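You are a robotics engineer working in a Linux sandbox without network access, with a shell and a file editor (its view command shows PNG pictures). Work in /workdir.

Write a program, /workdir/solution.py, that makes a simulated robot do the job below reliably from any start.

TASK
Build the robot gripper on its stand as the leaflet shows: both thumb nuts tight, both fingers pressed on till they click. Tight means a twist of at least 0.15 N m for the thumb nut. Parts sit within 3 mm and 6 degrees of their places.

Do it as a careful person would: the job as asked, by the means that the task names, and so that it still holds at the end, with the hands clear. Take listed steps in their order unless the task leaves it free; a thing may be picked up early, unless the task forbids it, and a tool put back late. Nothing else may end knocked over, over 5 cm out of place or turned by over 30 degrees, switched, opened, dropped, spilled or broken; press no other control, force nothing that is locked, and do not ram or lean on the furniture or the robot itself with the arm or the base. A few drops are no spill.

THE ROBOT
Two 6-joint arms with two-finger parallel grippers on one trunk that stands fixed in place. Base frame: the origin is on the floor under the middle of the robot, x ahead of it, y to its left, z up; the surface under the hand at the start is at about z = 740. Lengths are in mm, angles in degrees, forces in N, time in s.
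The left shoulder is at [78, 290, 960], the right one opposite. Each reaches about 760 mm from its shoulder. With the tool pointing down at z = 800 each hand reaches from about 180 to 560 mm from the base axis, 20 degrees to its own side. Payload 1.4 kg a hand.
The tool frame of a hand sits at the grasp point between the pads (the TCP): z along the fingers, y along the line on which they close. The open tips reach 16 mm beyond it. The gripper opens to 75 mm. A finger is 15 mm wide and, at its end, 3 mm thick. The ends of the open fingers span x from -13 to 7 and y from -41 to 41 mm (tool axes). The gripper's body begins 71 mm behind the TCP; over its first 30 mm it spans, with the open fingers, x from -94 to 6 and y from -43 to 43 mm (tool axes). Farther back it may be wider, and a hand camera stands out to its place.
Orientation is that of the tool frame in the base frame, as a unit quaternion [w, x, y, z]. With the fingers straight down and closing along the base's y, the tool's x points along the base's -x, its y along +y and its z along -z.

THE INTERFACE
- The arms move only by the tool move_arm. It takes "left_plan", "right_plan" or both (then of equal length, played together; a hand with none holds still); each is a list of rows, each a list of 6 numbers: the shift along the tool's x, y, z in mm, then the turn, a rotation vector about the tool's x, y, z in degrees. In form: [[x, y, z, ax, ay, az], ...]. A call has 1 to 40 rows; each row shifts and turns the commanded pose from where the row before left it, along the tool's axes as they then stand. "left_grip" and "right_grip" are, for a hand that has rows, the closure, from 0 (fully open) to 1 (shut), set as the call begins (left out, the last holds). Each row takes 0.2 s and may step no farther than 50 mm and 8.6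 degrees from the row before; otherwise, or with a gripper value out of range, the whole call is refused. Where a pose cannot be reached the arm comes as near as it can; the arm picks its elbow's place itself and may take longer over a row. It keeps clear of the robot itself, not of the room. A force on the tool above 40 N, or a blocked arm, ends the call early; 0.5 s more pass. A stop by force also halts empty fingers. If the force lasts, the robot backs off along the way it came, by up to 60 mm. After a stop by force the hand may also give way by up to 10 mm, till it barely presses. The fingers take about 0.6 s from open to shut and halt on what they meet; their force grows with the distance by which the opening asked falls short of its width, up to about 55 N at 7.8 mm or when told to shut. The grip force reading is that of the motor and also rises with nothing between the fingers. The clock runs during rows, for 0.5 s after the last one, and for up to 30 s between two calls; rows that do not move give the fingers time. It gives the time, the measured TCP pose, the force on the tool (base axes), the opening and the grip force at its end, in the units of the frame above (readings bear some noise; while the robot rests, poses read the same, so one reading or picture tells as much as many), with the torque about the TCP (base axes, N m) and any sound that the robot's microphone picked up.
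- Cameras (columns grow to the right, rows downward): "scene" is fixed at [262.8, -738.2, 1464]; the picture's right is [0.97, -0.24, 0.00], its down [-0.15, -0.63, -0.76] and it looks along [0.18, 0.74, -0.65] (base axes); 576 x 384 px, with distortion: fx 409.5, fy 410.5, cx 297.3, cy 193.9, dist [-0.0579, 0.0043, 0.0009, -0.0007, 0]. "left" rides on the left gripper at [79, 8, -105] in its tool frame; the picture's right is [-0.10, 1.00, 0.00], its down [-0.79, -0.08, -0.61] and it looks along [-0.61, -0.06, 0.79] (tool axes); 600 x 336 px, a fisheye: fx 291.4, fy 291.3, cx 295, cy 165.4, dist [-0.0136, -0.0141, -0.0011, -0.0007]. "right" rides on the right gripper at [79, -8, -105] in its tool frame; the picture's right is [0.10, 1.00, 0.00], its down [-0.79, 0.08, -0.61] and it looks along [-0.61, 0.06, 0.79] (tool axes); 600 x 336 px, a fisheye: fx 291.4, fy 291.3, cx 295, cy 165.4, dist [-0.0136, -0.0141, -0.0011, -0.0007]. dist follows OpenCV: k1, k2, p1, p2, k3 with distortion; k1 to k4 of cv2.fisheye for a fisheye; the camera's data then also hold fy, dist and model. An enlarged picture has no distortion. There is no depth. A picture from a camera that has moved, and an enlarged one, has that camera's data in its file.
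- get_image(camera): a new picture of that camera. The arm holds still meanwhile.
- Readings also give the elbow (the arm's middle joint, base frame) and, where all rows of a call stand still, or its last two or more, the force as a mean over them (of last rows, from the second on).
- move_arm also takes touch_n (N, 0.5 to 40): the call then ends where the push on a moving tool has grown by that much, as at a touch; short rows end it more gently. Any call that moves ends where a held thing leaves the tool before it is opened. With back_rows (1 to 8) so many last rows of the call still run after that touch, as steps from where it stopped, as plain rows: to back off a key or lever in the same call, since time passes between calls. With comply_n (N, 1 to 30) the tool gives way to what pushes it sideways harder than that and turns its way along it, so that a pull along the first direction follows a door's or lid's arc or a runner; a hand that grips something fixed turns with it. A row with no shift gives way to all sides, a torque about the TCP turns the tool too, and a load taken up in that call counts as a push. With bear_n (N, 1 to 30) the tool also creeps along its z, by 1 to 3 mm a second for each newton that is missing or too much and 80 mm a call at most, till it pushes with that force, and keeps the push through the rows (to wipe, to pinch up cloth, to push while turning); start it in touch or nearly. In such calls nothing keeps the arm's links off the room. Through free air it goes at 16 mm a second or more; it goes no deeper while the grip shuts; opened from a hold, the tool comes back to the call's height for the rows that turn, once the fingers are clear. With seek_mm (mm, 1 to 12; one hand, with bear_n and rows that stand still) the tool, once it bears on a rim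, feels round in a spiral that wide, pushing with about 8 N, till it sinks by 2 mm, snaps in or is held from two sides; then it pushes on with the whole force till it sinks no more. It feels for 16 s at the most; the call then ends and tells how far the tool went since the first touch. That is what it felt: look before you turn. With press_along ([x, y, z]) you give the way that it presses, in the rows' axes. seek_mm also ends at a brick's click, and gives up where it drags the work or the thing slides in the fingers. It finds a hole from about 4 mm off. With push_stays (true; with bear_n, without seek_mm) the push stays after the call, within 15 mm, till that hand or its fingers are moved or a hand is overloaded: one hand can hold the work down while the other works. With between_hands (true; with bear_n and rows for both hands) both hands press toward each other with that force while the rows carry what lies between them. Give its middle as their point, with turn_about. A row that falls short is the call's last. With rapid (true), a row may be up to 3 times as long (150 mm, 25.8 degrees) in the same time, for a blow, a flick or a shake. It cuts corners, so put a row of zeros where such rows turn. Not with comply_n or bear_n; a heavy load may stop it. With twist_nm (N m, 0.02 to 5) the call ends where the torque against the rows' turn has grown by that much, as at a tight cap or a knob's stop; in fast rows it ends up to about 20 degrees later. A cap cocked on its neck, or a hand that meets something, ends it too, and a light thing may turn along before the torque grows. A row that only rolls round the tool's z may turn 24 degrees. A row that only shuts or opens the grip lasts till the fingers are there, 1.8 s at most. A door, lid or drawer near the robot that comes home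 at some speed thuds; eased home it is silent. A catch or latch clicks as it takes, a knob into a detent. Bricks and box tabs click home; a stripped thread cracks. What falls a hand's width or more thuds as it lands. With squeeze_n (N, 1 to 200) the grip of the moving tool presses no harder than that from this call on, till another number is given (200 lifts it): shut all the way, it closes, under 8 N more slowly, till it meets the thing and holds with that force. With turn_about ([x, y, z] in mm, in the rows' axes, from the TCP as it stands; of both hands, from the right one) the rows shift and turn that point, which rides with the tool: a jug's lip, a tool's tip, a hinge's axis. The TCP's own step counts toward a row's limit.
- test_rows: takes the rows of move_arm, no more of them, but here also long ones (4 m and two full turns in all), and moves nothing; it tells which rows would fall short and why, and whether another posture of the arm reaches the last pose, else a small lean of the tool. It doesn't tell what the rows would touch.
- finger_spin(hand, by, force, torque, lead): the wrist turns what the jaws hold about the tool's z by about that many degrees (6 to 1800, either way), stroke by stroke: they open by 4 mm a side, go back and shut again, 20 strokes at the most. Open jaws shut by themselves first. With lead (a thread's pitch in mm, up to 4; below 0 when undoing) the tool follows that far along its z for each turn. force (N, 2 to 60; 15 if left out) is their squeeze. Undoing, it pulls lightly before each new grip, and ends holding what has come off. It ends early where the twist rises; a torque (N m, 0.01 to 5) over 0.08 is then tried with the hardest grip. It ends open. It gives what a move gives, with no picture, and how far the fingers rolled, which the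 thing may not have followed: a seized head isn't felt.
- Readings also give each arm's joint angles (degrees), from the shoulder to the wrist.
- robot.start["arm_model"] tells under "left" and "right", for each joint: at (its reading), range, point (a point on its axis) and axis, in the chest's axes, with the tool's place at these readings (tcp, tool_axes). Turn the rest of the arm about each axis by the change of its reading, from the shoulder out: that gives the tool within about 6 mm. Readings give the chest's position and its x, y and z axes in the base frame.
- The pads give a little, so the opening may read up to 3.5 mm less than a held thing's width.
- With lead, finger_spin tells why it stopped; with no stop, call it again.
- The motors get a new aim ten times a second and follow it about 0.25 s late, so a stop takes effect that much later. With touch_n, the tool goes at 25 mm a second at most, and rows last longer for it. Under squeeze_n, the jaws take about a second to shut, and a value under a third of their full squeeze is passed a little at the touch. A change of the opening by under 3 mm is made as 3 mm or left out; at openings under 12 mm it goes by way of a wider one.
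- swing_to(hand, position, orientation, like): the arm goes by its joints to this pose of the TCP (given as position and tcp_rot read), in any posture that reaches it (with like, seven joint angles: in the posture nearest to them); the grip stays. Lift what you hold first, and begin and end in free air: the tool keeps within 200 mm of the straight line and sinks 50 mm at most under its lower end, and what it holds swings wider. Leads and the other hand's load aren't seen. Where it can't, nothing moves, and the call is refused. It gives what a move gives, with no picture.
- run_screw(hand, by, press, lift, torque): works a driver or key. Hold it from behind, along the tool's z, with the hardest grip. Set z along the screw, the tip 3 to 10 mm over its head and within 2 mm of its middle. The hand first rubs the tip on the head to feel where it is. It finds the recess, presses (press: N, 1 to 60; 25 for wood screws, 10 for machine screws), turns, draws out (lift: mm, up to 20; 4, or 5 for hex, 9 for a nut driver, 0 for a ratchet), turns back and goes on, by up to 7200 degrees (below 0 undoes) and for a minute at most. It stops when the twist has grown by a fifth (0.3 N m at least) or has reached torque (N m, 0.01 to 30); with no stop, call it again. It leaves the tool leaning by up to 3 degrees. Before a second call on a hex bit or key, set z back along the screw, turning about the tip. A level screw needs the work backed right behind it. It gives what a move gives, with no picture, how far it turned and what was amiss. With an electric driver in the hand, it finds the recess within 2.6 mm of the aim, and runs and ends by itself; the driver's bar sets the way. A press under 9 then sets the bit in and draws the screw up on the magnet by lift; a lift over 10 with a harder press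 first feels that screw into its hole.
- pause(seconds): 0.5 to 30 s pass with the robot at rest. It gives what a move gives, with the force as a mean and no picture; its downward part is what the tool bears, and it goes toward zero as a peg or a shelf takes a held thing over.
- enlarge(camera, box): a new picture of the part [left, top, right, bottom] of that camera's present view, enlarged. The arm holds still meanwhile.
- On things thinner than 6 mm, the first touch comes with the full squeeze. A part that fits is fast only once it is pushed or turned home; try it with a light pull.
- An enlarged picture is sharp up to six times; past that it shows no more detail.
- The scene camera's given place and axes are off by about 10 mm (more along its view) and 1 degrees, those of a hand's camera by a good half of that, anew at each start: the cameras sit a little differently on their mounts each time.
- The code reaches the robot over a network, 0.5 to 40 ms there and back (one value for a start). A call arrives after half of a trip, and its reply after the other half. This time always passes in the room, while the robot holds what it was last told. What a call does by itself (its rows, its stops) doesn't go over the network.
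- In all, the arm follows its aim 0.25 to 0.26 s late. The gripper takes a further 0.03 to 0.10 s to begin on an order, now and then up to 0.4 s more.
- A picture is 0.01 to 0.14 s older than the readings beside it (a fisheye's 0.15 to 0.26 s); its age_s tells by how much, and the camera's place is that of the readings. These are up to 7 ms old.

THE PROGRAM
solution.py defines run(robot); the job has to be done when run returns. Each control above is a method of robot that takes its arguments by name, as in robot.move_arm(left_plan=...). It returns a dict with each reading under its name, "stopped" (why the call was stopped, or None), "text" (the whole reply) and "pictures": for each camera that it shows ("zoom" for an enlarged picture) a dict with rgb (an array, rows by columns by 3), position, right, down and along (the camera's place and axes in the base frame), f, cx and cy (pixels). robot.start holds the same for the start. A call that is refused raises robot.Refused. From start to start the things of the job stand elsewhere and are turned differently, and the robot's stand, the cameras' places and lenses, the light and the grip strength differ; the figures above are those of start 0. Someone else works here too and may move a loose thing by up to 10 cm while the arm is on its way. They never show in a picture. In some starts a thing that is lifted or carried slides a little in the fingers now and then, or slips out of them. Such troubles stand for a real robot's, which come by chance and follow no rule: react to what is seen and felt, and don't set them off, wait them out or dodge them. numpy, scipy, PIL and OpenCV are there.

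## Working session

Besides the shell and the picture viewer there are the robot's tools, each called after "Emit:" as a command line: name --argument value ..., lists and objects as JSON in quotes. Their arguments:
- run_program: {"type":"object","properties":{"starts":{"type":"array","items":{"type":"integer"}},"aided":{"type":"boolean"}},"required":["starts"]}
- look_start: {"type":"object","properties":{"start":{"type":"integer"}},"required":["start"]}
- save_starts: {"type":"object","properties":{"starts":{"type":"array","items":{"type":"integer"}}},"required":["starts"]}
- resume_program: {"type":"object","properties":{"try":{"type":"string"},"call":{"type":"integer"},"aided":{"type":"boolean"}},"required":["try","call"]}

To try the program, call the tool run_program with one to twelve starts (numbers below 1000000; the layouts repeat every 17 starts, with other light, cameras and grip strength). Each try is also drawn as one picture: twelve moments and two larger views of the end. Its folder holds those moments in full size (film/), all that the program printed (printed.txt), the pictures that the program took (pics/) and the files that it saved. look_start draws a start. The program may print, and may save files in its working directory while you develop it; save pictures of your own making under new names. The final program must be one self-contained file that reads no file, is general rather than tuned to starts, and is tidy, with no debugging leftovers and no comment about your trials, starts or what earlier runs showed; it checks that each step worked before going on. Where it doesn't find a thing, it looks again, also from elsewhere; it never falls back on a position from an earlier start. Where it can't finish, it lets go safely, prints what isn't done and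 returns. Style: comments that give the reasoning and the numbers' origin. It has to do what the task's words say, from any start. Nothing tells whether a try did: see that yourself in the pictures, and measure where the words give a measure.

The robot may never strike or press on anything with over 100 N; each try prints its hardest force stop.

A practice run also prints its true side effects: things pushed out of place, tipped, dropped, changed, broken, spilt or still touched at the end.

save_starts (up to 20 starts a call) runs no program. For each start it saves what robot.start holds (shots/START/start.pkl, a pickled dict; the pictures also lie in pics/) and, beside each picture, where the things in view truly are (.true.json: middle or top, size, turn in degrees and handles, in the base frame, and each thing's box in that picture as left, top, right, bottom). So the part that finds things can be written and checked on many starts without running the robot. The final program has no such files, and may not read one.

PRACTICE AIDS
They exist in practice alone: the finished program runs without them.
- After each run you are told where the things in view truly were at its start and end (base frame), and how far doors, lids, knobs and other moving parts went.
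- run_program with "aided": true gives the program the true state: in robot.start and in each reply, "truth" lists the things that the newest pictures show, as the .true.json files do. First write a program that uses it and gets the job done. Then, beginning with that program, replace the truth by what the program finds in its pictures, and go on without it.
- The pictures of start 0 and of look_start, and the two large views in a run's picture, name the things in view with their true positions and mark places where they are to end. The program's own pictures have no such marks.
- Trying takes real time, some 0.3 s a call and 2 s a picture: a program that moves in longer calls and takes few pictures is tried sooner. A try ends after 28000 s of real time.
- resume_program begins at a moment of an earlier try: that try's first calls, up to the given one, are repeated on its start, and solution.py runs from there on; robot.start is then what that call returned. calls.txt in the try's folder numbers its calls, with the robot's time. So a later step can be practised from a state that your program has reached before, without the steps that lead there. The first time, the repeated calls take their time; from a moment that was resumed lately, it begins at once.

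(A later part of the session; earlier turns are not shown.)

```bash
cd /workdir; cat src/g_look.py src/h_find.py; cat solution.py
```

```text
from f_space import *
from scipy.optimize import least_squares


# ----------------------------------------------------------------------------------------------
# Looking: where to put a camera, finding the stand, and learning the arms' errors from it.
# ----------------------------------------------------------------------------------------------

def in_view(picture, things):
    """Things as (model, pose in the camera), to hide others; the camera's own hand comes first."""
    back = inv(picture.pose)
    return [picture.hand] + [(t.model, back @ t.pose) for t in things]


def lock_on(picture, model, guesses, reach, hiders, spread):
    """A model's pose in the camera from rough guesses: slide each over the picture, fit the best ones."""
    slid = sorted((best_shift(picture, model, T, reach, hiders) for T in guesses), key=lambda s: -s[1])
    found = []
    for T, _ in slid[:3]:
        result = fit([(picture, model, lambda _: hiders)], lambda v: [T @ delta(v)], spread)
        found.append((T @ delta(result.values), result))
    return max(found, key=lambda f: f[1].share)


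def on_plane(picture, pixels, height):
    """Where the lines of sight through pixels meet a level plane (base frame)."""
    rays = picture.rays(pixels) @ picture.pose[:3, :3].T
    return picture.pose[:3, 3] + rays * ((height - picture.pose[2, 3]) / np.minimum(rays[..., 2:], -1e-3))


class Sight(Room):
    def __init__(self, robot):
        super().__init__(robot)
        self.stand = None
        self.sightings = []  # (arm, joints, slack, stand's pose in the camera, weight matrix)
        self.jaw_sightings = []  # (arm, tool's pose in the camera, weight matrix)

    def viewpoints(self, arm, target, distance, elevation, aside=(-8, 8), above=(6, 16), count=3000):
        """Reachable joint angles that point the camera at a target, with each one's camera place.

        The target is put above the picture's middle by some degrees, where the jaws don't hide it."""
        draw = lambda span: self.random.uniform(*span, count)
        to = target - arm.chain.foot
        # At no pitch and roll the camera looks level, and upside down as it does on a hand that hangs.
        level = np.array([[0.0, 0, 1], [1, 0, 0], [0, 1, 0]])
        gaze = spin(2, np.degrees(np.arctan2(to[1], to[0])) + draw((-100, 100))) @ spin(1, draw(elevation))
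        axes = gaze @ spin(0, draw((-35, 35))) @ level @ spin(0, -draw(above)) @ spin(1, draw(aside))
        places = target - gaze[:, :, 0] * draw(distance)[:, None]
        q = arm.chain.joints(poses(axes, places) @ inv(arm.mount()))
        good = arm.margin(q) > 5
        return q[good], places[good]

    def go_first(self, arm, candidates, costs, accept=None, tries=250):
        """Go to the cheapest joint angles that are free, acceptable and have a way to them."""
        ways = 0
        for k in np.argsort(costs)[:tries]:
            q = candidates[k]
            if self.gap(arm, q, alone=True) < 25 or (self.other(arm).held and self.arms_gap(arm, q) < 40):
                continue
            if accept is None or accept(q):
                try:
                    self.travel(arm, q, rest=2)
                    return True
                except Halt:
                    ways += 1
                    if ways == 4 or arm.lost_aim:
                        break
        return False

    def effort(self, arm, q):
        """Roughly the seconds of travel to joint angles, and more if the other arm has to move away."""
        crowded = norm(arm.chain.tool(q)[..., :3, 3] - self.other(arm).tool()[:3, 3]) < 260
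        return np.abs((q - arm.joints()) * [10, 10, 8, 5, 5, 5]).max(-1) / 200 + 2.0 * crowded

    def look_at(self, arm, target, radius, distance, elevation):
        """A picture of a place from the nearest free viewpoint, or None."""
        q, _ = self.viewpoints(arm, target, distance, elevation)
        return arm.picture(target, radius) if self.go_first(arm, q, self.effort(arm, q)) else None

    # The stand -------------------------------------------------------------------------------

    def find_stand(self):
        """The stand is the one big blue thing. Until it is found, the hands stay 230 mm over the table,
        clear of its 115 mm studs, and short of the leaflet."""
        for x, y, pitch in ((290, 130, 0), (330, 250, 12), (260, 60, 15), (380, 330, 0)):
            for arm in self.arms:
                side = -arm.chain.sign
                tool = pose(rot_z(-25 * side) @ rot_y(180 - pitch), (x, y * side, self.table + 250))
                self.travel(arm, arm.chain.joints(tool), OPEN, rest=2)
                picture = arm.picture(apply(arm.camera(), [0, 0, 100.0]), 1e3)
                if self.spot_stand(picture):
                    return
        raise Halt("the stand is nowhere to be seen")

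    def spot_stand(self, picture):
        blue = picture.tints["navy"].astype(np.uint8)
        _, _, boxes, middles = cv2.connectedComponentsWithStats(cv2.dilate(blue, np.ones((9, 9), np.uint8)))
        for k in 1 + np.argsort(-boxes[1:, 4])[:2]:
            place = on_plane(picture, middles[k], self.table)
            guesses = [inv(picture.pose) @ pose(rot_z(a), place) for a in range(0, 360, 6)]
            T, result = lock_on(picture, STAND, guesses, 0.15 * picture.f, [picture.hand], [30] * 3 + [5] * 3)
            if result.share > 0.45 and result.counts[0] > 80:
                seen = picture.pose @ T
                self.stand = Thing(None, pose(rot_z(heading(seen)), (*seen[:2, 3], self.table)), STAND)
                self.things.append(self.stand)
                self.note_stand(picture, T, result)
                return True
        return False

    def note_stand(self, picture, T, result):
        # The arm's pose repeats to about 0.6 mm and 0.1 degrees, however sharp the picture is.
        doubt = result.covariance + np.diag(np.repeat([0.6, 0.1], 3) ** 2)
        self.sightings.append((picture.arm, picture.read, picture.slack, T, np.linalg.inv(np.linalg.cholesky(doubt))))
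        self.adjust()

    def see_jaws(self, arm):
        """The jaws in the hand's own camera tie that camera to the tool."""
        picture = arm.picture(arm.tool()[:3, 3], 70)
        model, T = picture.hand
        slid = best_shift(picture, model, T, 0.12 * picture.f)[0]
        T = pose(T[:3, :3], slid[:3, 3])
        result = fit([(picture, model, None)], lambda v: [T @ delta(v)], [4] * 3 + [0.8] * 3, reaches=(14, 10, 6, 3))
        if result.share > 0.35:
            doubt = result.covariance + np.diag(np.repeat([0.3, 0.4], 3) ** 2)
            self.jaw_sightings.append((arm, T @ delta(result.values), np.linalg.inv(np.linalg.cholesky(doubt))))

    def adjust(self):
        """Find the errors of both arms, and the stand's place, that explain all sightings best."""
        guess = self.stand.pose
        count = len(USUAL_ERRORS)

        def unpack(v):
            errors = {arm: USUAL_ERRORS + ERROR_SPREAD * v[k * count:][:count] for k, arm in enumerate(self.arms)}
            x, y, z, a = v[-4:]
            return errors, pose(rot_z(heading(guess) + 5 * a), (guess[0, 3] + 50 * x, guess[1, 3] + 50 * y, 740 + 0.7 * z))

        def misses(v):
            errors, stand = unpack(v)
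            out = [v]
            for arm in self.arms:
                mount = arm.mount(errors[arm])
                own = [s for s in self.sightings if s[0] is arm]
                if own:
                    q, slack = np.array([s[1] for s in own]), np.array([s[2] for s in own])
                    cameras = arm.chain.tool(q + arm.bias(q, slack, errors[arm])) @ mount
                    out += [s[4] @ delta_of(inv(camera @ s[3]) @ stand) for s, camera in zip(own, cameras)]
                out += [weight @ delta_of(inv(mount @ T)) for a, T, weight in self.jaw_sightings if a is arm]
            return np.concatenate(out)

        start = np.r_[np.concatenate([(arm.errors - USUAL_ERRORS) / ERROR_SPREAD for arm in self.arms]), np.zeros(4)]
        errors, self.stand.pose = unpack(least_squares(misses, start, loss="soft_l1", f_scale=2.5, max_nfev=15).x)
        self.table = self.stand.pose[2, 3]
        for arm in self.arms:
            arm.errors = errors[arm]

    def calibrate(self, views=8):
        """The readings put a hand several degrees from where it is, so each arm looks at the stand from
        postures as unlike as possible. The first views are from far off, while the errors are unknown."""
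        for arm in self.arms:
            self.see_jaws(arm)
        for arm in self.arms:
            visited = []
            for attempt in range(2 * views):
                known = sum(s[0] is arm for s in self.sightings)
                if known >= views:
                    break
                target = apply(self.stand.pose, [0, -10, 45.0])
                q, _ = self.viewpoints(arm, target, (330, 420) if known < 2 else (230, 400),
                                       (40, 75) if known < 2 else (22, 85), aside=(-20, 20), above=(4, 18))
                tips = arm.chain.tool(q)[:, :3, 3]
                high = (tips[:, 2] > self.table + (190 if known < 2 else 125)) & (tips[:, 0] < target[0] + 30)
                q = q[high]
                novelty = np.min([norm((q - v) * [2, 1, 1, 1, 1, 0.6]) for v in visited or [arm.joints()]], 0)
                if not self.go_first(arm, q, -novelty if visited else novelty):
                    continue
                visited.append(arm.joints())
                picture = arm.picture(target, 130 if known < 2 else 100)
                T = inv(picture.pose) @ self.stand.pose
                guesses = [T @ pose(rot_z(a)) for a in ((0, -3, 3, -6, 6) if known < 3 else (0,))]
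                T, result = lock_on(picture, STAND, guesses, (0.2 if known < 3 else 0.06) * picture.f,
                                    [picture.hand], [15] * 3 + [3] * 3)
                if result.share > 0.45 and result.counts[0] > 100:
                    self.note_stand(picture, T, result)
            if sum(s[0] is arm for s in self.sightings) < 4:
                raise Halt("the %s camera can't make out the stand" % arm.side)
            self.see_jaws(arm)
            self.adjust()
            self.park(arm)
from g_look import *


# ----------------------------------------------------------------------------------------------
# Finding the parts: blobs that nothing known accounts for are tried against the kit's shapes.
# ----------------------------------------------------------------------------------------------

EASEL_MODEL = Model([EASEL])
LIKELY = 0.36  # right shapes score about 0.45 to 0.85, wrong ones under 0.3


def disc(radius):
    return cv2.getStructuringElement(cv2.MORPH_ELLIPSE, (2 * int(radius) + 1,) * 2)


def silhouette(picture, solids, grow=0):
    """The pixels that (model, pose in the camera) pairs cover, grown by so many pixels."""
    mask = np.zeros(picture.rgb.shape[:2], np.uint8)
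    for model, T in solids:
        for piece in model.pieces:
            seen = apply(T, piece.corners)
            if seen[:, 2].max() > 20:
                seen[:, 2] = np.maximum(seen[:, 2], 20)
                cv2.fillConvexPoly(mask, cv2.convexHull(picture.pixels(seen).round().astype(np.int32)), 1)
    return cv2.dilate(mask, disc(grow)) > 0


def settle(picture, model, W, hiders, spread, reaches=(9, 5, 3)):
    """Fit a model that stands near W (base frame); spread is about its middle, in base axes."""
    middle, back = shift(*apply(W, model.middle)), inv(picture.pose)
    moved = lambda v: middle @ delta(v) @ inv(middle) @ W
    result = fit([(picture, model, lambda _: hiders)], lambda v: [back @ moved(v)], spread, reaches=reaches)
    return moved(result.values), result


def likeness(picture, model, T, hiders):
    """The share of a model's visible pixels that have the tint they should, and the share that is visible."""
    corners = picture.pixels(apply(T, model.corners))
    pixels = np.stack(np.meshgrid(*np.linspace(corners.min(0), corners.max(0), 26).T), -1).reshape(-1, 2)
    back = inv(T)
    depth, piece = model.hit(back[:3, 3], picture.rays(pixels) @ back[:3, :3].T)
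    pixels, depth, piece = pixels[piece >= 0], depth[piece >= 0], piece[piece >= 0]
    seen = picture.holds(pixels)
    for other, where in hiders:
        back = inv(where)
        seen &= other.hit(back[:3, 3], picture.rays(pixels) @ back[:3, :3].T)[0] > depth
    if not seen.any():
        return 0.0, 0.0
    right = [picture.tints[model.pieces[k].tint][v, u] for (u, v), k in zip(pixels[seen].astype(int), piece[seen])]
    return float(np.mean(right)), float(seen.mean())


class Finder(Sight):
    def __init__(self, robot):
        super().__init__(robot)
        self.easel = None

    def missing(self):
        return [kind for kind in KINDS if sum(t.kind is kind for t in self.things) < kind.count]

    def loose(self, kind):
        return [t for t in self.standing() if t.kind is kind and not t.built]

    def hiders(self, picture, skip=()):
        """All that is known to stand in a picture, the hands' loads included."""
        back = inv(picture.pose)
        solids = [picture.hand] + [(t.model, back @ t.pose) for t in self.standing(skip)]
        solids += [(a.held[0].model, back @ a.tool() @ a.held[1]) for a in self.arms if a.held and a.held[0] not in skip]
        solids += [(hand_model(round(a.width, 1)), back @ a.tool()) for a in self.arms if a is not picture.arm]
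        cone = np.arctan(norm(picture.size / 2 + np.abs(picture.centre - picture.size / 2)) / picture.f)
        middles = [(apply(T, model.middle), model.radius) for model, T in solids]
        return [solid for solid, (m, r) in zip(solids, middles)
                if norm(m) < r or np.arccos(m[2] / norm(m)) - np.arcsin(r / norm(m)) < cone]

    # The leaflet -----------------------------------------------------------------------------

    def set_easel(self, T, spare=0.0):
        """Keep clear of the easel, of spare mm to both its sides, and of the room's wall behind it."""
        wide = EASEL.corners + np.sign(EASEL.corners) * [spare, 0, 0]
        self.walls[1:] = [Hull(apply(T, wide)), Hull(apply(T, block(900, (200, 300), (0, 600)).corners))]

    def find_easel(self, pictures):
        """The card has a white margin; beside it and before it lies the darker table."""
        across, up = np.linspace(-205, 205, 30), np.linspace(8, 110, 8)
        inside = np.vstack([np.c_[across, np.full(30, 2.0), np.full(30, 6.5)]]
                           + [np.c_[np.full(8, x), up / 2, 3 + up * 0.866] for x in (-206, 206)])
        outside = np.vstack([inside[:30] * [1, 0, 0] - [0, 5, 0], inside[30:] * [216 / 206, 1, 1]])
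        grid = np.stack(np.meshgrid(np.arange(-120, 121, 5), np.arange(110, 260, 4), np.arange(-9, 9.1, 1.2)), -1).reshape(-1, 3)
        places = self.stand.pose @ poses(spin(2, grid[:, 2]), grid * [1, 1, 0])
        score = np.zeros(len(grid))
        for picture in pictures:
            T = inv(picture.pose) @ places
            white = np.where(silhouette(picture, self.hiders(picture), 4), 0, picture.tints["white"] - 0.5)
            for points, sign in ((inside, 1), (outside, -1)):
                seen = np.swapaxes(T[:, :3, :3] @ points.T + T[:, :3, 3:], 1, 2)
                score += sign * sample(white.astype(np.float32), picture.pixels(seen)).sum(1)
        if score.max() < 12:
            return False
        self.easel = places[score.argmax()]
        self.set_easel(self.easel, 5)
        return True

    # Loose things ----------------------------------------------------------------------------

    def table_in(self, picture):
        """The pixels that show the table top: the hull of its grey, less the easel."""
        cells = np.stack(np.meshgrid(*(np.arange(0, n, 4) for n in picture.size)), -1)
        u, v, _ = np.moveaxis(apply(inv(self.stand.pose), on_plane(picture, cells, self.table)), -1, 0)
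        grey = picture.tints["table"][::4, ::4] & (np.abs(u) < 700) & (v > -330) & (v < 420)
        grey = cv2.erode(grey.astype(np.uint8), disc(2))
        mask = np.zeros(picture.rgb.shape[:2], np.uint8)
        if grey.any():
            hand = silhouette(picture, [picture.hand])[::4, ::4] & (cv2.dilate(grey, disc(40)) > 0)
            cv2.fillConvexPoly(mask, cv2.convexHull(cells[(grey > 0) | hand].astype(np.int32)), 1)
        if self.easel is not None:
            mask[silhouette(picture, [(EASEL_MODEL, inv(picture.pose) @ self.easel)], 8)] = 0
        return cv2.erode(mask, disc(4)) > 0

    def blobs(self, picture, key, area):
        """Patches of a key tint, or of edges, that no known thing covers: (mask, middle) each, big ones first."""
        scale = picture.f / norm(on_plane(picture, picture.centre, self.table) - picture.pose[:3, 3])  # pixels a mm
        if key == "grey":
            dx, dy = picture.slopes
            mask = cv2.blur((dx * dx + dy * dy).sum(-1), (3, 3)) > 4.5 ** 2
        else:
            mask = cv2.morphologyEx(picture.tints[key].astype(np.uint8), cv2.MORPH_OPEN, disc(2)) > 0
        mask &= area & ~silhouette(picture, self.hiders(picture), 3.5 * scale)
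        mask = cv2.morphologyEx(mask.astype(np.uint8), cv2.MORPH_CLOSE, disc(4 * scale))
        count, labels, boxes, _ = cv2.connectedComponentsWithStats(mask)
        return [(labels == k, boxes[k, :2] + boxes[k, 2:4] / 2, boxes[k, 2:4]) for k in 1 + np.argsort(-boxes[1:, 4])
                if boxes[k, 4] > 90 * scale ** 2 and boxes[k, 2:4].min() > 7 * scale]

    def lay(self, picture, model, W, pixel):
        """A pose over the table's origin, moved along the table until the model's middle lies at a pixel."""
        middle = apply(W, model.middle)
        return shift(*(on_plane(picture, pixel, self.table + middle[2]) - middle)) @ W

    def match(self, picture, blob, kind, rests, hiders):
        """The best (score, likelihood, pose) of a kind for a blob, over its rests and headings."""
        mask, middle, size = blob
        model, back = kind.model, inv(picture.pose)
        radius = picture.f * model.radius / norm(on_plane(picture, middle, self.table) - picture.pose[:3, 3])
        if size.max() < (1.0 if kind.key == "grey" else 0.6) * radius:
            return 0.0, 0.0, None
        reach = min(0.35 * radius + 0.5 * abs(norm(size) - 2 * radius) + 6, 90)
        coarse = 3 if radius < 70 else 5
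        slid = []
        for rest in rests:
            period = 360.0 if abs(rest[2, 2]) < 0.99 else kind.pattern if kind.period or kind.pattern < 360 else 1.0
            for angle in np.linspace(0, period, int(np.radians(period) * radius / (2.6 * coarse)) + 1, endpoint=False):
                W = pose(rot_z(angle)) @ rest
                T, score = best_shift(picture, model, back @ self.lay(picture, model, W, middle), reach, coarse=coarse)
                slid.append((score, self.lay(picture, model, W, picture.pixels(apply(T, model.middle)))))
        best = 0.0, 0.0, None
        for _, W in sorted(slid, key=lambda s: -s[0])[:4]:
            W, result = settle(picture, model, W, hiders, [4, 4, 1.2, 0.6, 0.6, 6])
            tinted, visible = likeness(picture, model, back @ W, hiders)
            covered = (mask & silhouette(picture, [(model, back @ W)], 3 + 0.04 * radius)).sum() / mask.sum()
            likely = result.share * tinted * min(1.0, visible / 0.75) * min(1.0, covered / 0.8)
            if likely * (1 + covered) > best[0]:
                best = likely * (1 + covered), likely, W
        return best

    def explain(self, picture, wanted):
        """Enter the things that a picture shows and that aren't known yet. Gives the places of the
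        blobs that are left unexplained."""
        area, left = self.table_in(picture), []
        for key in ("orange", "brass", "blue", "wood", "black", "green", "grey"):
            for blob in self.blobs(picture, key, area)[:8]:
                hiders = self.hiders(picture)
                if silhouette(picture, hiders)[blob[0]].mean() > 0.5:
                    continue
                found = [self.match(picture, blob, kind, rests, hiders) + (kind,) for kind, rests in wanted if kind.key == key]
                _, likely, W, kind = max(found, key=lambda f: f[0], default=(0, 0, None, None))
                self.trace(picture, blob, key, found)
                if likely > LIKELY:
                    self.enter(kind, W)
                elif key == "grey":
                    left.append(on_plane(picture, blob[1], self.table + 10))
        return left

    def trace(self, *a): pass

    def enter(self, kind, W):
        """Note a find. If all of its kind are known already, the nearest loose one has been moved here."""
        for member, model, offset in kind.members:
            alike = [t for t in self.things if t.model is model]
            if len(alike) < (member.count if member else 1):
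                self.things.append(Thing(member, W @ offset, model))
            else:
                movable = [t for t in self.standing() if t.model is model and not t.built]
                if movable:
                    nearest = min(movable, key=lambda t: norm(t.pose[:3, 3] - (W @ offset)[:3, 3]))
                    if norm(nearest.pose[:3, 3] - (W @ offset)[:3, 3]) < 130:
                        nearest.pose = W @ offset
import sys; sys.path.insert(0,'/workdir/src')
from g_look import *
import pickle,time
np.set_printoptions(precision=2,suppress=True,linewidth=170)
def slim(p):
    return dict(rgb=p.rgb,f=p.f,centre=p.centre,told=p.told,pose=p.pose,side=p.arm.side,read=p.read,slack=p.slack,width=p.arm.width,mount=p.arm.mount())
def run(robot):
    t0=time.time()
    c=Sight(robot)
    for a in c.arms: a.find_aim()
    c.find_stand(); c.calibrate()
    log=open('log.txt','w')
    for a in c.arms:
        print(a.side,a.errors[:6],a.errors[6:12],a.errors[12:18],a.errors[18:],file=log)
        R=np.array([delta_of(inv(a.chain.tool(s[1]+a.bias(s[1],s[2]))@a.mount()@s[3])@c.stand.pose) for s in c.sightings if s[0] is a]); print(len(R),R.std(0),[delta_of(inv(a.mount()@T)) for b,T,w in c.jaw_sightings if b is a],file=log)
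    print(c.stand.pose[:3,3],heading(c.stand.pose),time.time()-t0,c.arms[1].reply['t'],file=log)
    shots=[]
    for a in c.arms:
        s=-a.chain.sign
        for x,y in [(280,520),(460,520),(640,480),(640,290),(460,310),(280,310),(280,100),(460,100),(640,95)]:
            p=c.look_at(a,np.array([x,y*s,c.table]),150,(330,420),(45,85))
            if p is None: print('no view',x,y*s,file=log); continue
            shots.append(slim(p))
        c.park(a)
    print(time.time()-t0,c.arms[1].reply['t'],file=log); log.close()
    pickle.dump(dict(shots=shots,stand=c.stand.pose,errors=[a.errors for a in c.arms],sight=[(s[0].side,)+s[1:] for s in c.sightings],jaws=[(s[0].side,)+s[1:] for s in c.jaw_sightings],start=dict(robot.start)),open('survey.pkl','wb'))
```

```bash
cd /workdir; ls dev; cat dev/sv.py dev/dettest.py dev/calan7.py dev/mont.py; cat dev/viz.py
```

```text
__pycache__
calan.py
calan2.py
calan3.py
calan4.py
calan5.py
calan6.py
calan7.py
cu.py
dettest.py
lib0.py
lib1.py
mont.py
pm.py
rackfit.py
sv.py
tints.py
viz.py
import sys; sys.path[:0]=['/workdir/src','/workdir/dev']
from viz import *
from g_look import *
import json,glob
def load(i):
    d=pickle.load(open(f'/workdir/runs/{"012" if i==10 else "013"}_start{i}/survey.pkl','rb')); pics=[]
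    for s in d['shots']:
        p=Picture.__new__(Picture); p.rgb=s['rgb'];p.f=s['f'];p.centre=s['centre'];p.size=np.array(p.rgb.shape[1::-1]);p.pose=s['pose'];p.hand=(hand_model(round(s['width'],1)),inv(s['mount'])); pics.append(p)
    for k in (0,1):
        own=[p for p,s in zip(pics,d['shots']) if s['side']==('left','right')[k]]
        g=np.median([np.median(p.logs[::4,::4].reshape(-1,3),0) for p in own],0)
        for p in own: p.grey=g; p.arm=None
    return pics,d['stand']
def truth(i):
    out={}
    for f in glob.glob(f'/workdir/shots/{i}/pics/*.true.json'):
        for t in json.load(open(f))['things']: out[(t['name'],tuple(t['centre']))]=t
    return list(out.values())
from sv import *
from h_find import *
from tints import NAMES
import time
class R: pass
r=R(); r.start=pickle.load(open('/workdir/shots/0/start.pkl','rb'))
class F(Finder):
    def hiders(self,picture,skip=()):
        arms=self.arms; self.arms=[]
        try: return super().hiders(picture,skip)
        finally: self.arms=arms
    def trace(self,p,blob,key,found):
        w=on_plane(p,blob[1],750); t=min(self.tr,key=lambda t:norm(np.array(t['centre'])-w)); d=norm(np.array(t['centre'])-w)
        f=sorted(found,key=lambda f:-f[0]); 
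        self.lines.append((self.k,key,t['name'] if d<45 else '-',[(x[3].name,round(x[1],2)) for x in f[:2] if x[1]>0],blob[2]))
for i in map(int,sys.argv[1:]):
    pics,stand=load(i); c=F(r); c.stand=Thing(None,stand,STAND); c.things=[c.stand]; c.table=stand[2,3]; c.tr=truth(i); c.lines=[]
    t0=time.time(); ok=c.find_easel([pics[k] for k in (3,8,12,17)]); e=inv(stand)@c.easel; print('==',i,ok,e[:2,3],round(heading(e),1),round(time.time()-t0,1))
    left=[]
    for c.k,p in enumerate(pics): left+=c.explain(p,LAID_OUT)
    print('time',round(time.time()-t0,1),'missing',[k.name for k in c.missing()],'left',len(left))
    for t in c.things:
        if t.kind:
            m=min([q for q in c.tr if NAMES[q['name']] is t.kind] or [dict(centre=[0,0,0],yaw=0)],key=lambda q:norm(q['centre']-t.middle()))
            d=t.middle()-m['centre']; y=wrap(heading(t.pose)-m['yaw'],t.kind.period or 1e-3)
            if norm(d)>5 or (abs(y)>4 and t.kind is not FINGER): print('   off',t.kind.name,t.middle().round(),d.round(),round(y))
    print('  acc',sorted((l[3][0][1],l[3][0][0],l[3][1][1] if len(l[3])>1 else 0) for l in c.lines if l[3] and l[3][0][1]>LIKELY))
    print('  rej',[(l[0],l[1],l[2],l[3][0]) for l in c.lines if l[3] and 0.22<l[3][0][1]<=LIKELY],len(c.lines))
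import calan6
from calan6 import *
SD[:]=np.array([[.45,.2,.25,2.7,1.5,2.2],[.01,.1,.15,.2,.4,.01],[.03]*6,[4,4,9,.45,.45,.45]]).ravel()
MU[:]=np.array([[0,0,-.36,0,0,0],[0,.4,.52,1.12,1.4,0],[-.17,-.05,0,-.03,-.11,-.11],[0]*6]).ravel()
emu=np.array([2.8,-.5,-1.2,0,-.78,0,0,0,-.5,0,-2.0]); extra=np.array([1.5,1.5,1.5,.25,.25,.5,.5,.5,.7,.7,.7])
if sys.argv[1]=='a':
  for it in range(3):
    o=[solve(i,extra,emu,1) for i in range(9)]; X=np.array([e for x in o for e in x[3]])
    m=X.mean(0); free=np.r_[1,2,7:11,12:18]; MU[free]+=1.5*(m[free]-MU[free]); emu+=1.5*(m[24:]-emu)
    print(np.array([x[0] for x in o]).round(),MU[:18],emu,'\n sd',X.std(0),flush=True)
  trial('noparts',extra,emu,1,False)
else:
  trial('noparts',extra,emu,1,False)
  trial('noparts fixed len',extra*([1]*5+[0]*6),emu,1,False)
  for d in DD.values(): d['sight']=[s for side in ('left','right') for s in [x for x in d['sight'] if x[0]==side][:5]]
  trial('5 views',extra*([1]*5+[0]*6),emu,1,False)
  for d in DD.values(): d['sight']=[s for side in ('left','right') for s in [x for x in d['sight'] if x[0]==side][:3]]
  trial('3 views',extra*([1]*5+[0]*6),emu,1,False)
import cv2,numpy as np
def mont(ims,cols,fn='/workdir/tmp/m.png',size=None,rot=False,labels=None,gamma=0.75):
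    o=[]
    lut=(255*(np.arange(256)/255)**gamma).astype(np.uint8)
    for i,im in enumerate(ims):
        im=lut[im[...,::-1]].copy()
        if rot: im=im[::-1,::-1].copy()
        if size:
            k=size/max(im.shape[:2]); im=cv2.resize(im,None,fx=k,fy=k,interpolation=cv2.INTER_AREA if k<1 else cv2.INTER_CUBIC)
        if labels is not None: cv2.putText(im,str(labels[i]),(4,16),0,0.5,(0,255,255),1,cv2.LINE_AA)
        o.append(im)
    H=max(i.shape[0] for i in o);W=max(i.shape[1] for i in o)
    o=[np.pad(i,((0,H-i.shape[0]),(0,W-i.shape[1]),(0,0))) for i in o]
    while len(o)%cols: o.append(o[0]*0)
    cv2.imwrite(fn,np.vstack([np.hstack(o[i:i+cols]) for i in range(0,len(o),cols)]))
import sys; sys.path[:0]=['/workdir/src','/workdir/dev']
from b_fit import *
from mont import mont
import pickle
np.set_printoptions(precision=2,suppress=True,linewidth=170)
def overlay(pic,items,k=1,crop=False,gamma=0.75,others=()):
    lut=(255*(np.arange(256)/255)**gamma).astype(np.uint8)
    im=lut[pic.rgb]; off=np.zeros(2)
    if crop:
        px=np.vstack([pic.pixels(apply(T,m.corners)) for m,T in items[:1]]); c=(px.min(0)+px.max(0))/2; h=(px.max(0)-px.min(0)).max()/2*1.1+8
        k=crop/(2*h); off=c-h
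    size=(crop,crop) if crop else tuple(int(v*k) for v in pic.size)
    im=cv2.warpAffine(im,np.array([[k,0,-off[0]*k],[0,k,-off[1]*k]]),size,flags=cv2.INTER_CUBIC)
    for j,(m,T) in enumerate(items):
        P,N=visible_edges(pic,m,T,[it for i,it in enumerate(items) if i!=j]+list(others),spacing=7/k)
        for p in (pic.pixels(apply(T,P))-off)*k:
            cv2.circle(im,(int(p[0]*16),int(p[1]*16)),12,[(255,0,0),(0,255,0),(0,255,255),(255,0,255)][j%4],-1,cv2.LINE_AA,4)
    return im
def dimfit(build,dims,free,pics,Ts,iters=4,reach=(6,4,3,3),sig=1.0,args=None,keep=None,group=None):
    """joint fit of model dimensions and one pose per picture"""
    dims=dict(dims); Ts=list(Ts); group=group or list(range(len(pics)))
    for it in range(iters):
        rch=reach[min(it,len(reach)-1)]; cache={}
        A=[];O=[];B=[]
        for i,(p,T) in enumerate(zip(pics,Ts)):
            key=args[i] if args else ()
            if key not in cache: cache[key]=build(dims,*key),[build({**dims,f:dims[f]+0.03},*key) for f in free]
            m,ms=cache[key]
            P,N=visible_edges(p,m,T,(),3.0)
            if keep is not None: kk=keep(P); P,N=P[kk],N[kk]
            px=p.pixels(apply(T,P)); eye=inv(T)[:3,3]
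            J=np.zeros((len(P),len(free)+6*len(pics)))
            for k in range(6):
                J[:,len(free)+6*group[i]+k]=((p.pixels(apply(T@delta(1e-3*np.eye(6)[k]),P))-px)*N).sum(1)/1e-3
            from scipy.spatial import cKDTree
            for k,m2 in enumerate(ms):
                P2,A2=m2.lines(eye); d,j=cKDTree(P2).query(P); dv=P2[j]-P; dv-=A2[j]*(dv*A2[j]).sum(1)[:,None]
                dv[norm(dv)>0.08]=0
                J[:,k]=((p.pixels(apply(T,P+dv))-px)*N).sum(1)/0.03
            o,b=edge_marks(p,px,N,rch); A.append(J);O.append(o);B.append(b)
        A=np.vstack(A);O=np.vstack(O);B=np.vstack(B); x=np.zeros(A.shape[1])
        pr=np.diag(np.r_[np.full(len(free),sig**-2),np.tile([.01]*3+[.1]*3,len(pics))])
        for w in np.repeat(np.geomspace(rch/2,0.8,4),3):
            W=B*np.exp(-.5*((O-(A@x)[:,None])/w)**2); t=W.sum(1); aim=(W*O).sum(1)/np.maximum(t,1e-9); tr=.1*t/(t+.15)/w**2
            H=A.T@(A*tr[:,None])+pr; x=np.linalg.solve(H,A.T@(tr*aim))
        for k,f in enumerate(free): dims[f]+=x[k]
        Ts=[T@delta(x[len(free)+6*group[i]:][:6]) for i,T in enumerate(Ts)]
    sd=np.sqrt(np.diag(np.linalg.inv(H)))
    print(' '.join(f'{f}={dims[f]:.2f}({sd[k]:.2f})' for k,f in enumerate(free)))
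    return dims,Ts
```

View /workdir/start0/pics/000_scene.png

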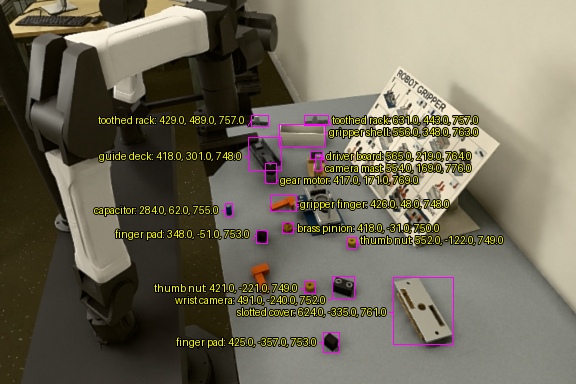

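View /workdir/tmp/l1.png

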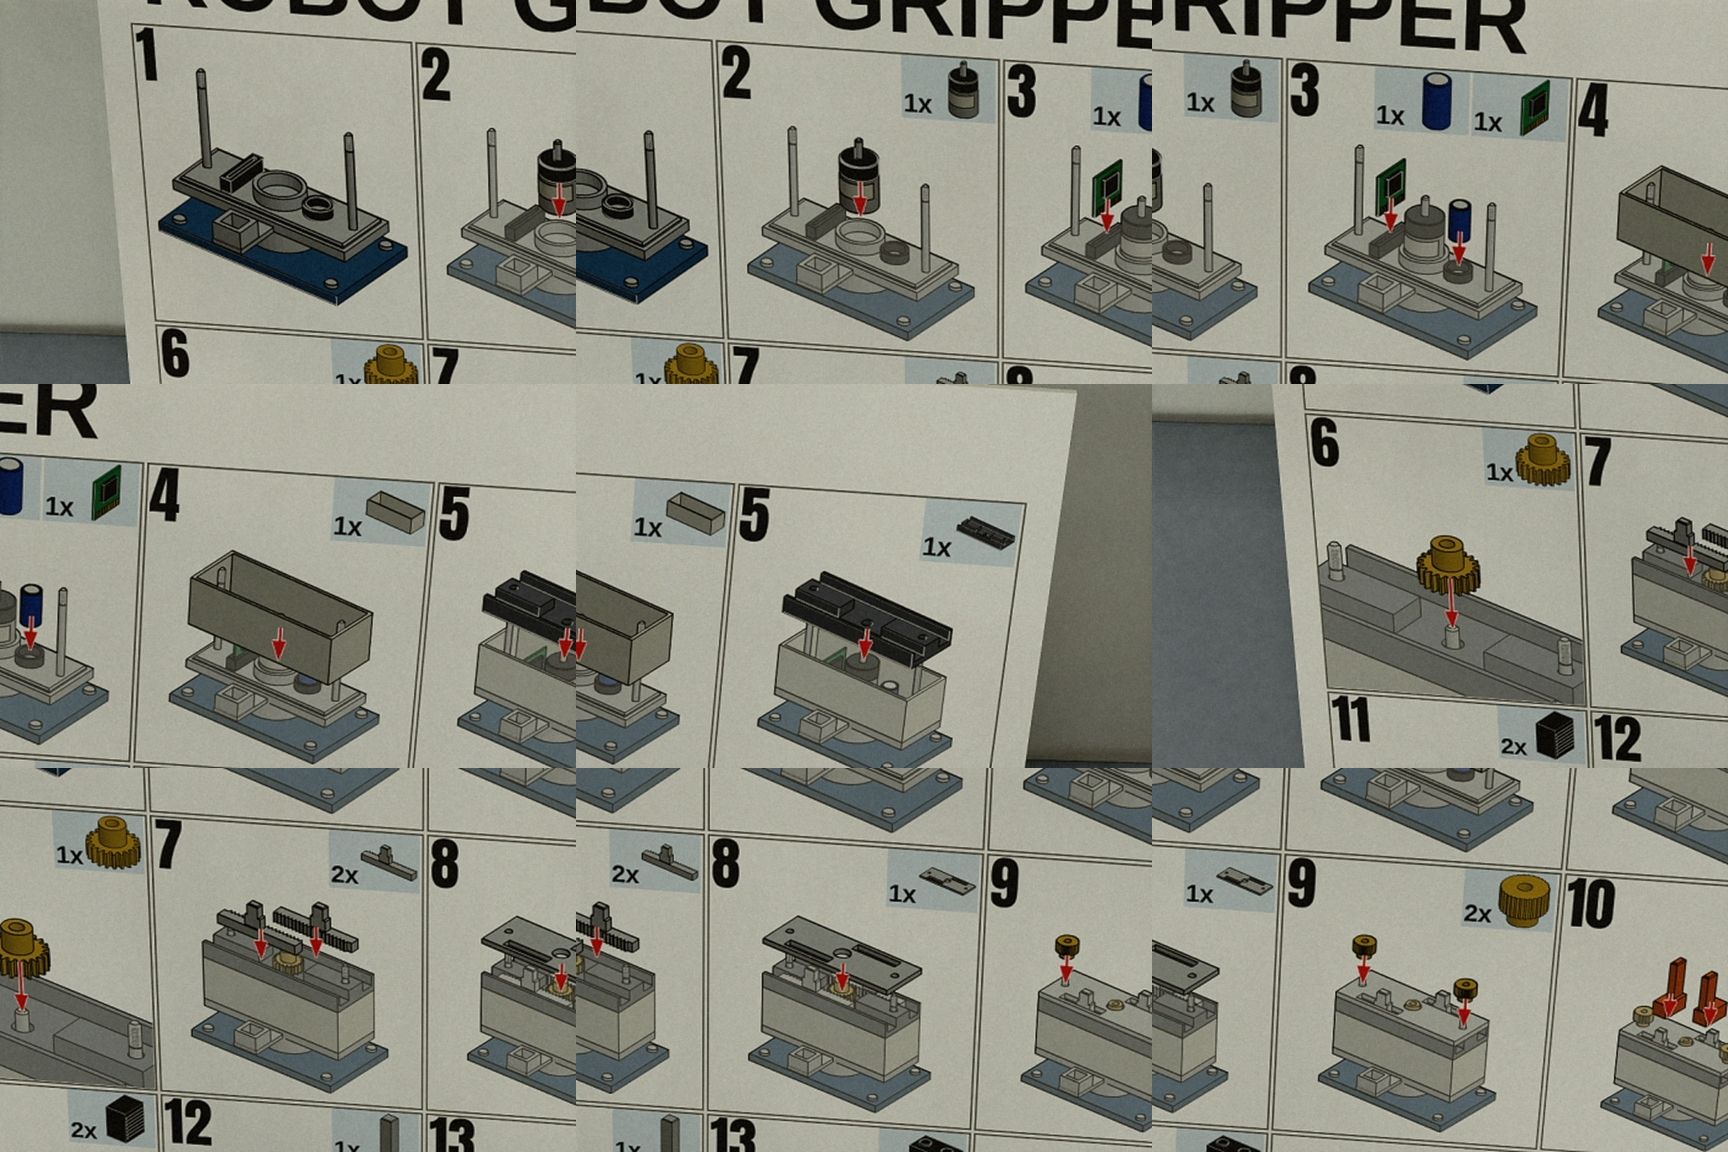

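View /workdir/tmp/l2.png

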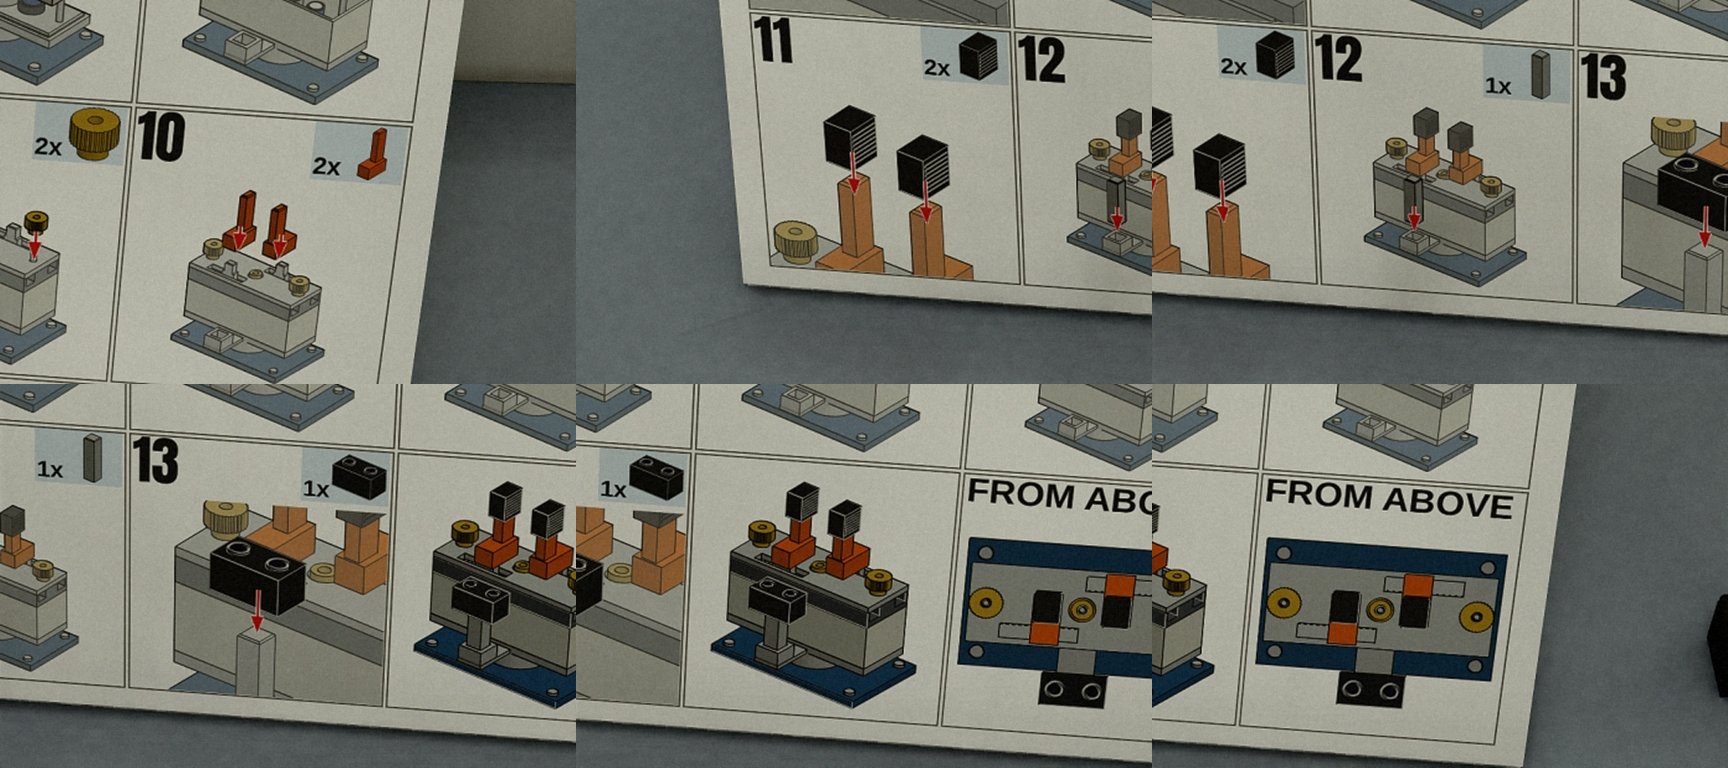

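```bash
cd /workdir; cat dev/calan6.py; cat dev/tints.py | head -20
```

```text
from sv import *
class R: pass
OBS=pickle.load(open('tmp/obs.pkl','rb'))
DD={}
for i in range(9):
    d=pickle.load(open(f'runs/013_start{i}/survey.pkl','rb')); d.pop('shots'); DD[i]=d
SD=np.array([[.4,.3,.4,2.5,1.5,2.2],[.01,.15,.25,.3,.6,.01],[.03]*6,[4,4,9,.5,.5,.5]]).ravel()
MU=np.array([[0,0,0,0,0,0],[0,.4,.65,1.1,1.1,0],[-.17,-.05,0,-.03,-.11,-.11],[0]*6]).ravel()
def solve(i,extra,emu,scale,useparts=True):
    d=DD[i]; r=R(); r.start=d['start']; arms=[Arm(r,s) for s in ('left','right')]
    n=24+len(extra); nom=[(a.chain.upper,a.chain.fore,a.chain.neck,a.chain.hand.copy()) for a in arms]
    Js=[a.chain.jacobian(a.chain.joints(pose(rot_y(180),a.chain.foot*[1,1,0]+[330,0,900])))[:3] for a in arms]
    def res(v,parts=False):
        out=[v[:-3]]; st=pose(rot_z(-90+v[-1]),(d['stand'][0,3]+50*v[-3],d['stand'][1,3]+50*v[-2],740)); P=[];S=[]
        for k,a in enumerate(arms):
            e=MU+SD*v[k*n:k*n+24]; x=emu+extra*v[k*n+24:k*n+n]; m=a.mount(e)
            B=shift(*a.chain.foot)@delta(np.r_[x[:3]-Js[k]@e[:6],x[3:5],0])@shift(*-a.chain.foot)
            c=a.chain; c.upper,c.fore,c.neck,c.hand=nom[k][0]+x[5],nom[k][1]+x[6],nom[k][2]+x[7],nom[k][3]+x[8:11]
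            cam=lambda q,s:B@a.chain.tool(q+a.bias(q,s,e))@m
            own=[s for s in d['sight'] if s[0]==a.side]; C=cam(np.array([s[1] for s in own]),np.array([s[2] for s in own]))
            S+=[s[4]@delta_of(inv(c@pose(s[3][:3,:3],s[3][:3,3]*scale))@st)/1.6 for s,c in zip(own,C)]
            out+=[s[2]@delta_of(inv(m@s[1])) for s in d['jaws'] if s[0]==a.side]
            own=[o for o in OBS[i] if o[0]==a.side]; C=cam(np.array([s[1] for s in own]),np.array([s[2] for s in own]))
            for o,c in zip(own,C): w=apply(inv(c),o[4]); P.append((w-o[3]*norm(w))[:2]/1.0)
        if parts: return np.concatenate(S).std().round(2),np.median(norm(np.array(P))).round(2),st
        return np.concatenate(out+S+P*useparts)
    v=least_squares(res,np.zeros(2*n+3),max_nfev=4).x
    f=least_squares(res,v,loss='soft_l1',f_scale=2.,max_nfev=12); v=f.x
    s=res(v,True)
    return f.cost,s[0],s[1],[np.r_[MU+SD*v[k*n:k*n+24],emu+extra*v[k*n+24:k*n+n]] for k in (0,1)]
def trial(name,extra,emu=np.zeros(11),scale=1,useparts=True):
    o=[solve(i,np.array(extra)+1e-3,np.array(emu),scale,useparts) for i in range(9)]
    print(name,*[np.array([x[k] for x in o]).round(1) for k in range(3)],sep='\n   ')
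    X=np.array([e for x in o for e in x[3]]); j=list(range(6))+[7,8,9,10]+list(range(24,35))
    print('   mean',X.mean(0)[j]); print('   sd  ',X.std(0)[j],flush=True)
if __name__=='__main__':
    if sys.argv[1]=='a':
        trial('shift',[5,5,5]+[0]*8); trial('shift tilt',[5,5,5,.7,.7]+[0]*6); trial('shift len',[5,5,5,0,0]+[2]*6)
    else:
        trial('shift scale',[5,5,5]+[0]*8,scale=1.005); trial('all',[5,5,5,.7,.7]+[2]*6); trial('all scale',[5,5,5,.7,.7]+[2]*6,scale=1.005)
from sv import *
NAMES={'gear motor':MOTOR,'driver board':BOARD,'capacitor':CAPACITOR,'gripper shell':SHELL,'guide deck':DECK,'brass pinion':PINION,'slotted cover':COVER,'toothed rack':RACK,'finger pad':PAD,'camera mast':MAST,'wrist camera':CAMERA,'thumb nut':NUT,'gripper finger':FINGER}
if __name__=='__main__':
  from collections import defaultdict
  S=defaultdict(list); refs=[]
  for i in (0,1,2,3,4,5,6,7,8,10):
    pics,stand=load(i); tr=truth(i); row=[]
    for p in pics:
        logs=np.log(cv2.GaussianBlur(p.rgb.astype(np.float32),(0,0),1.0)+6)@np.array([[1,1,1],[3,0,-3],[-1.5,3,-1.5]],np.float32).T/3
        g=np.stack(np.meshgrid(np.arange(0,600,6),np.arange(0,600,6)),-1).reshape(-1,2); w=apply(inv(stand),on_plane(p,g,740))
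        H=inv(p.hand[1]); ok=(abs(w[:,0])<540)&(w[:,1]>-240)&(w[:,1]<np.where(abs(w[:,0])>300,300,140))&~np.isfinite(p.hand[0].hit(H[:3,3],p.rays(g)@H[:3,:3].T)[0])
        if ok.sum()<300: continue
        ref=np.median(logs[g[ok,1],g[ok,0]],0); row.append(ref)
        items=[(STAND,stand,'stand')]
        for t in tr:
            k=NAMES[t['name']]
            if k is FINGER: items+=[(k.model,pose(rot_z(t['yaw']+a),t['centre'])@pose(R)@shift(*-k.model.middle),k.name) for R in (rot_y(95),rot_y(-95)) for a in (0,90,180,270)]
            else: items.append((k.model,pose(rot_z(t['yaw']),t['centre'][:2]+[t['foot_top_z'][0]]),k.name))
            if k is BOARD: items.append((HOLDER,pose(rot_z(t['yaw']),t['centre'][:2]+[740]),'holder'))
        for m,W,name in items:
```

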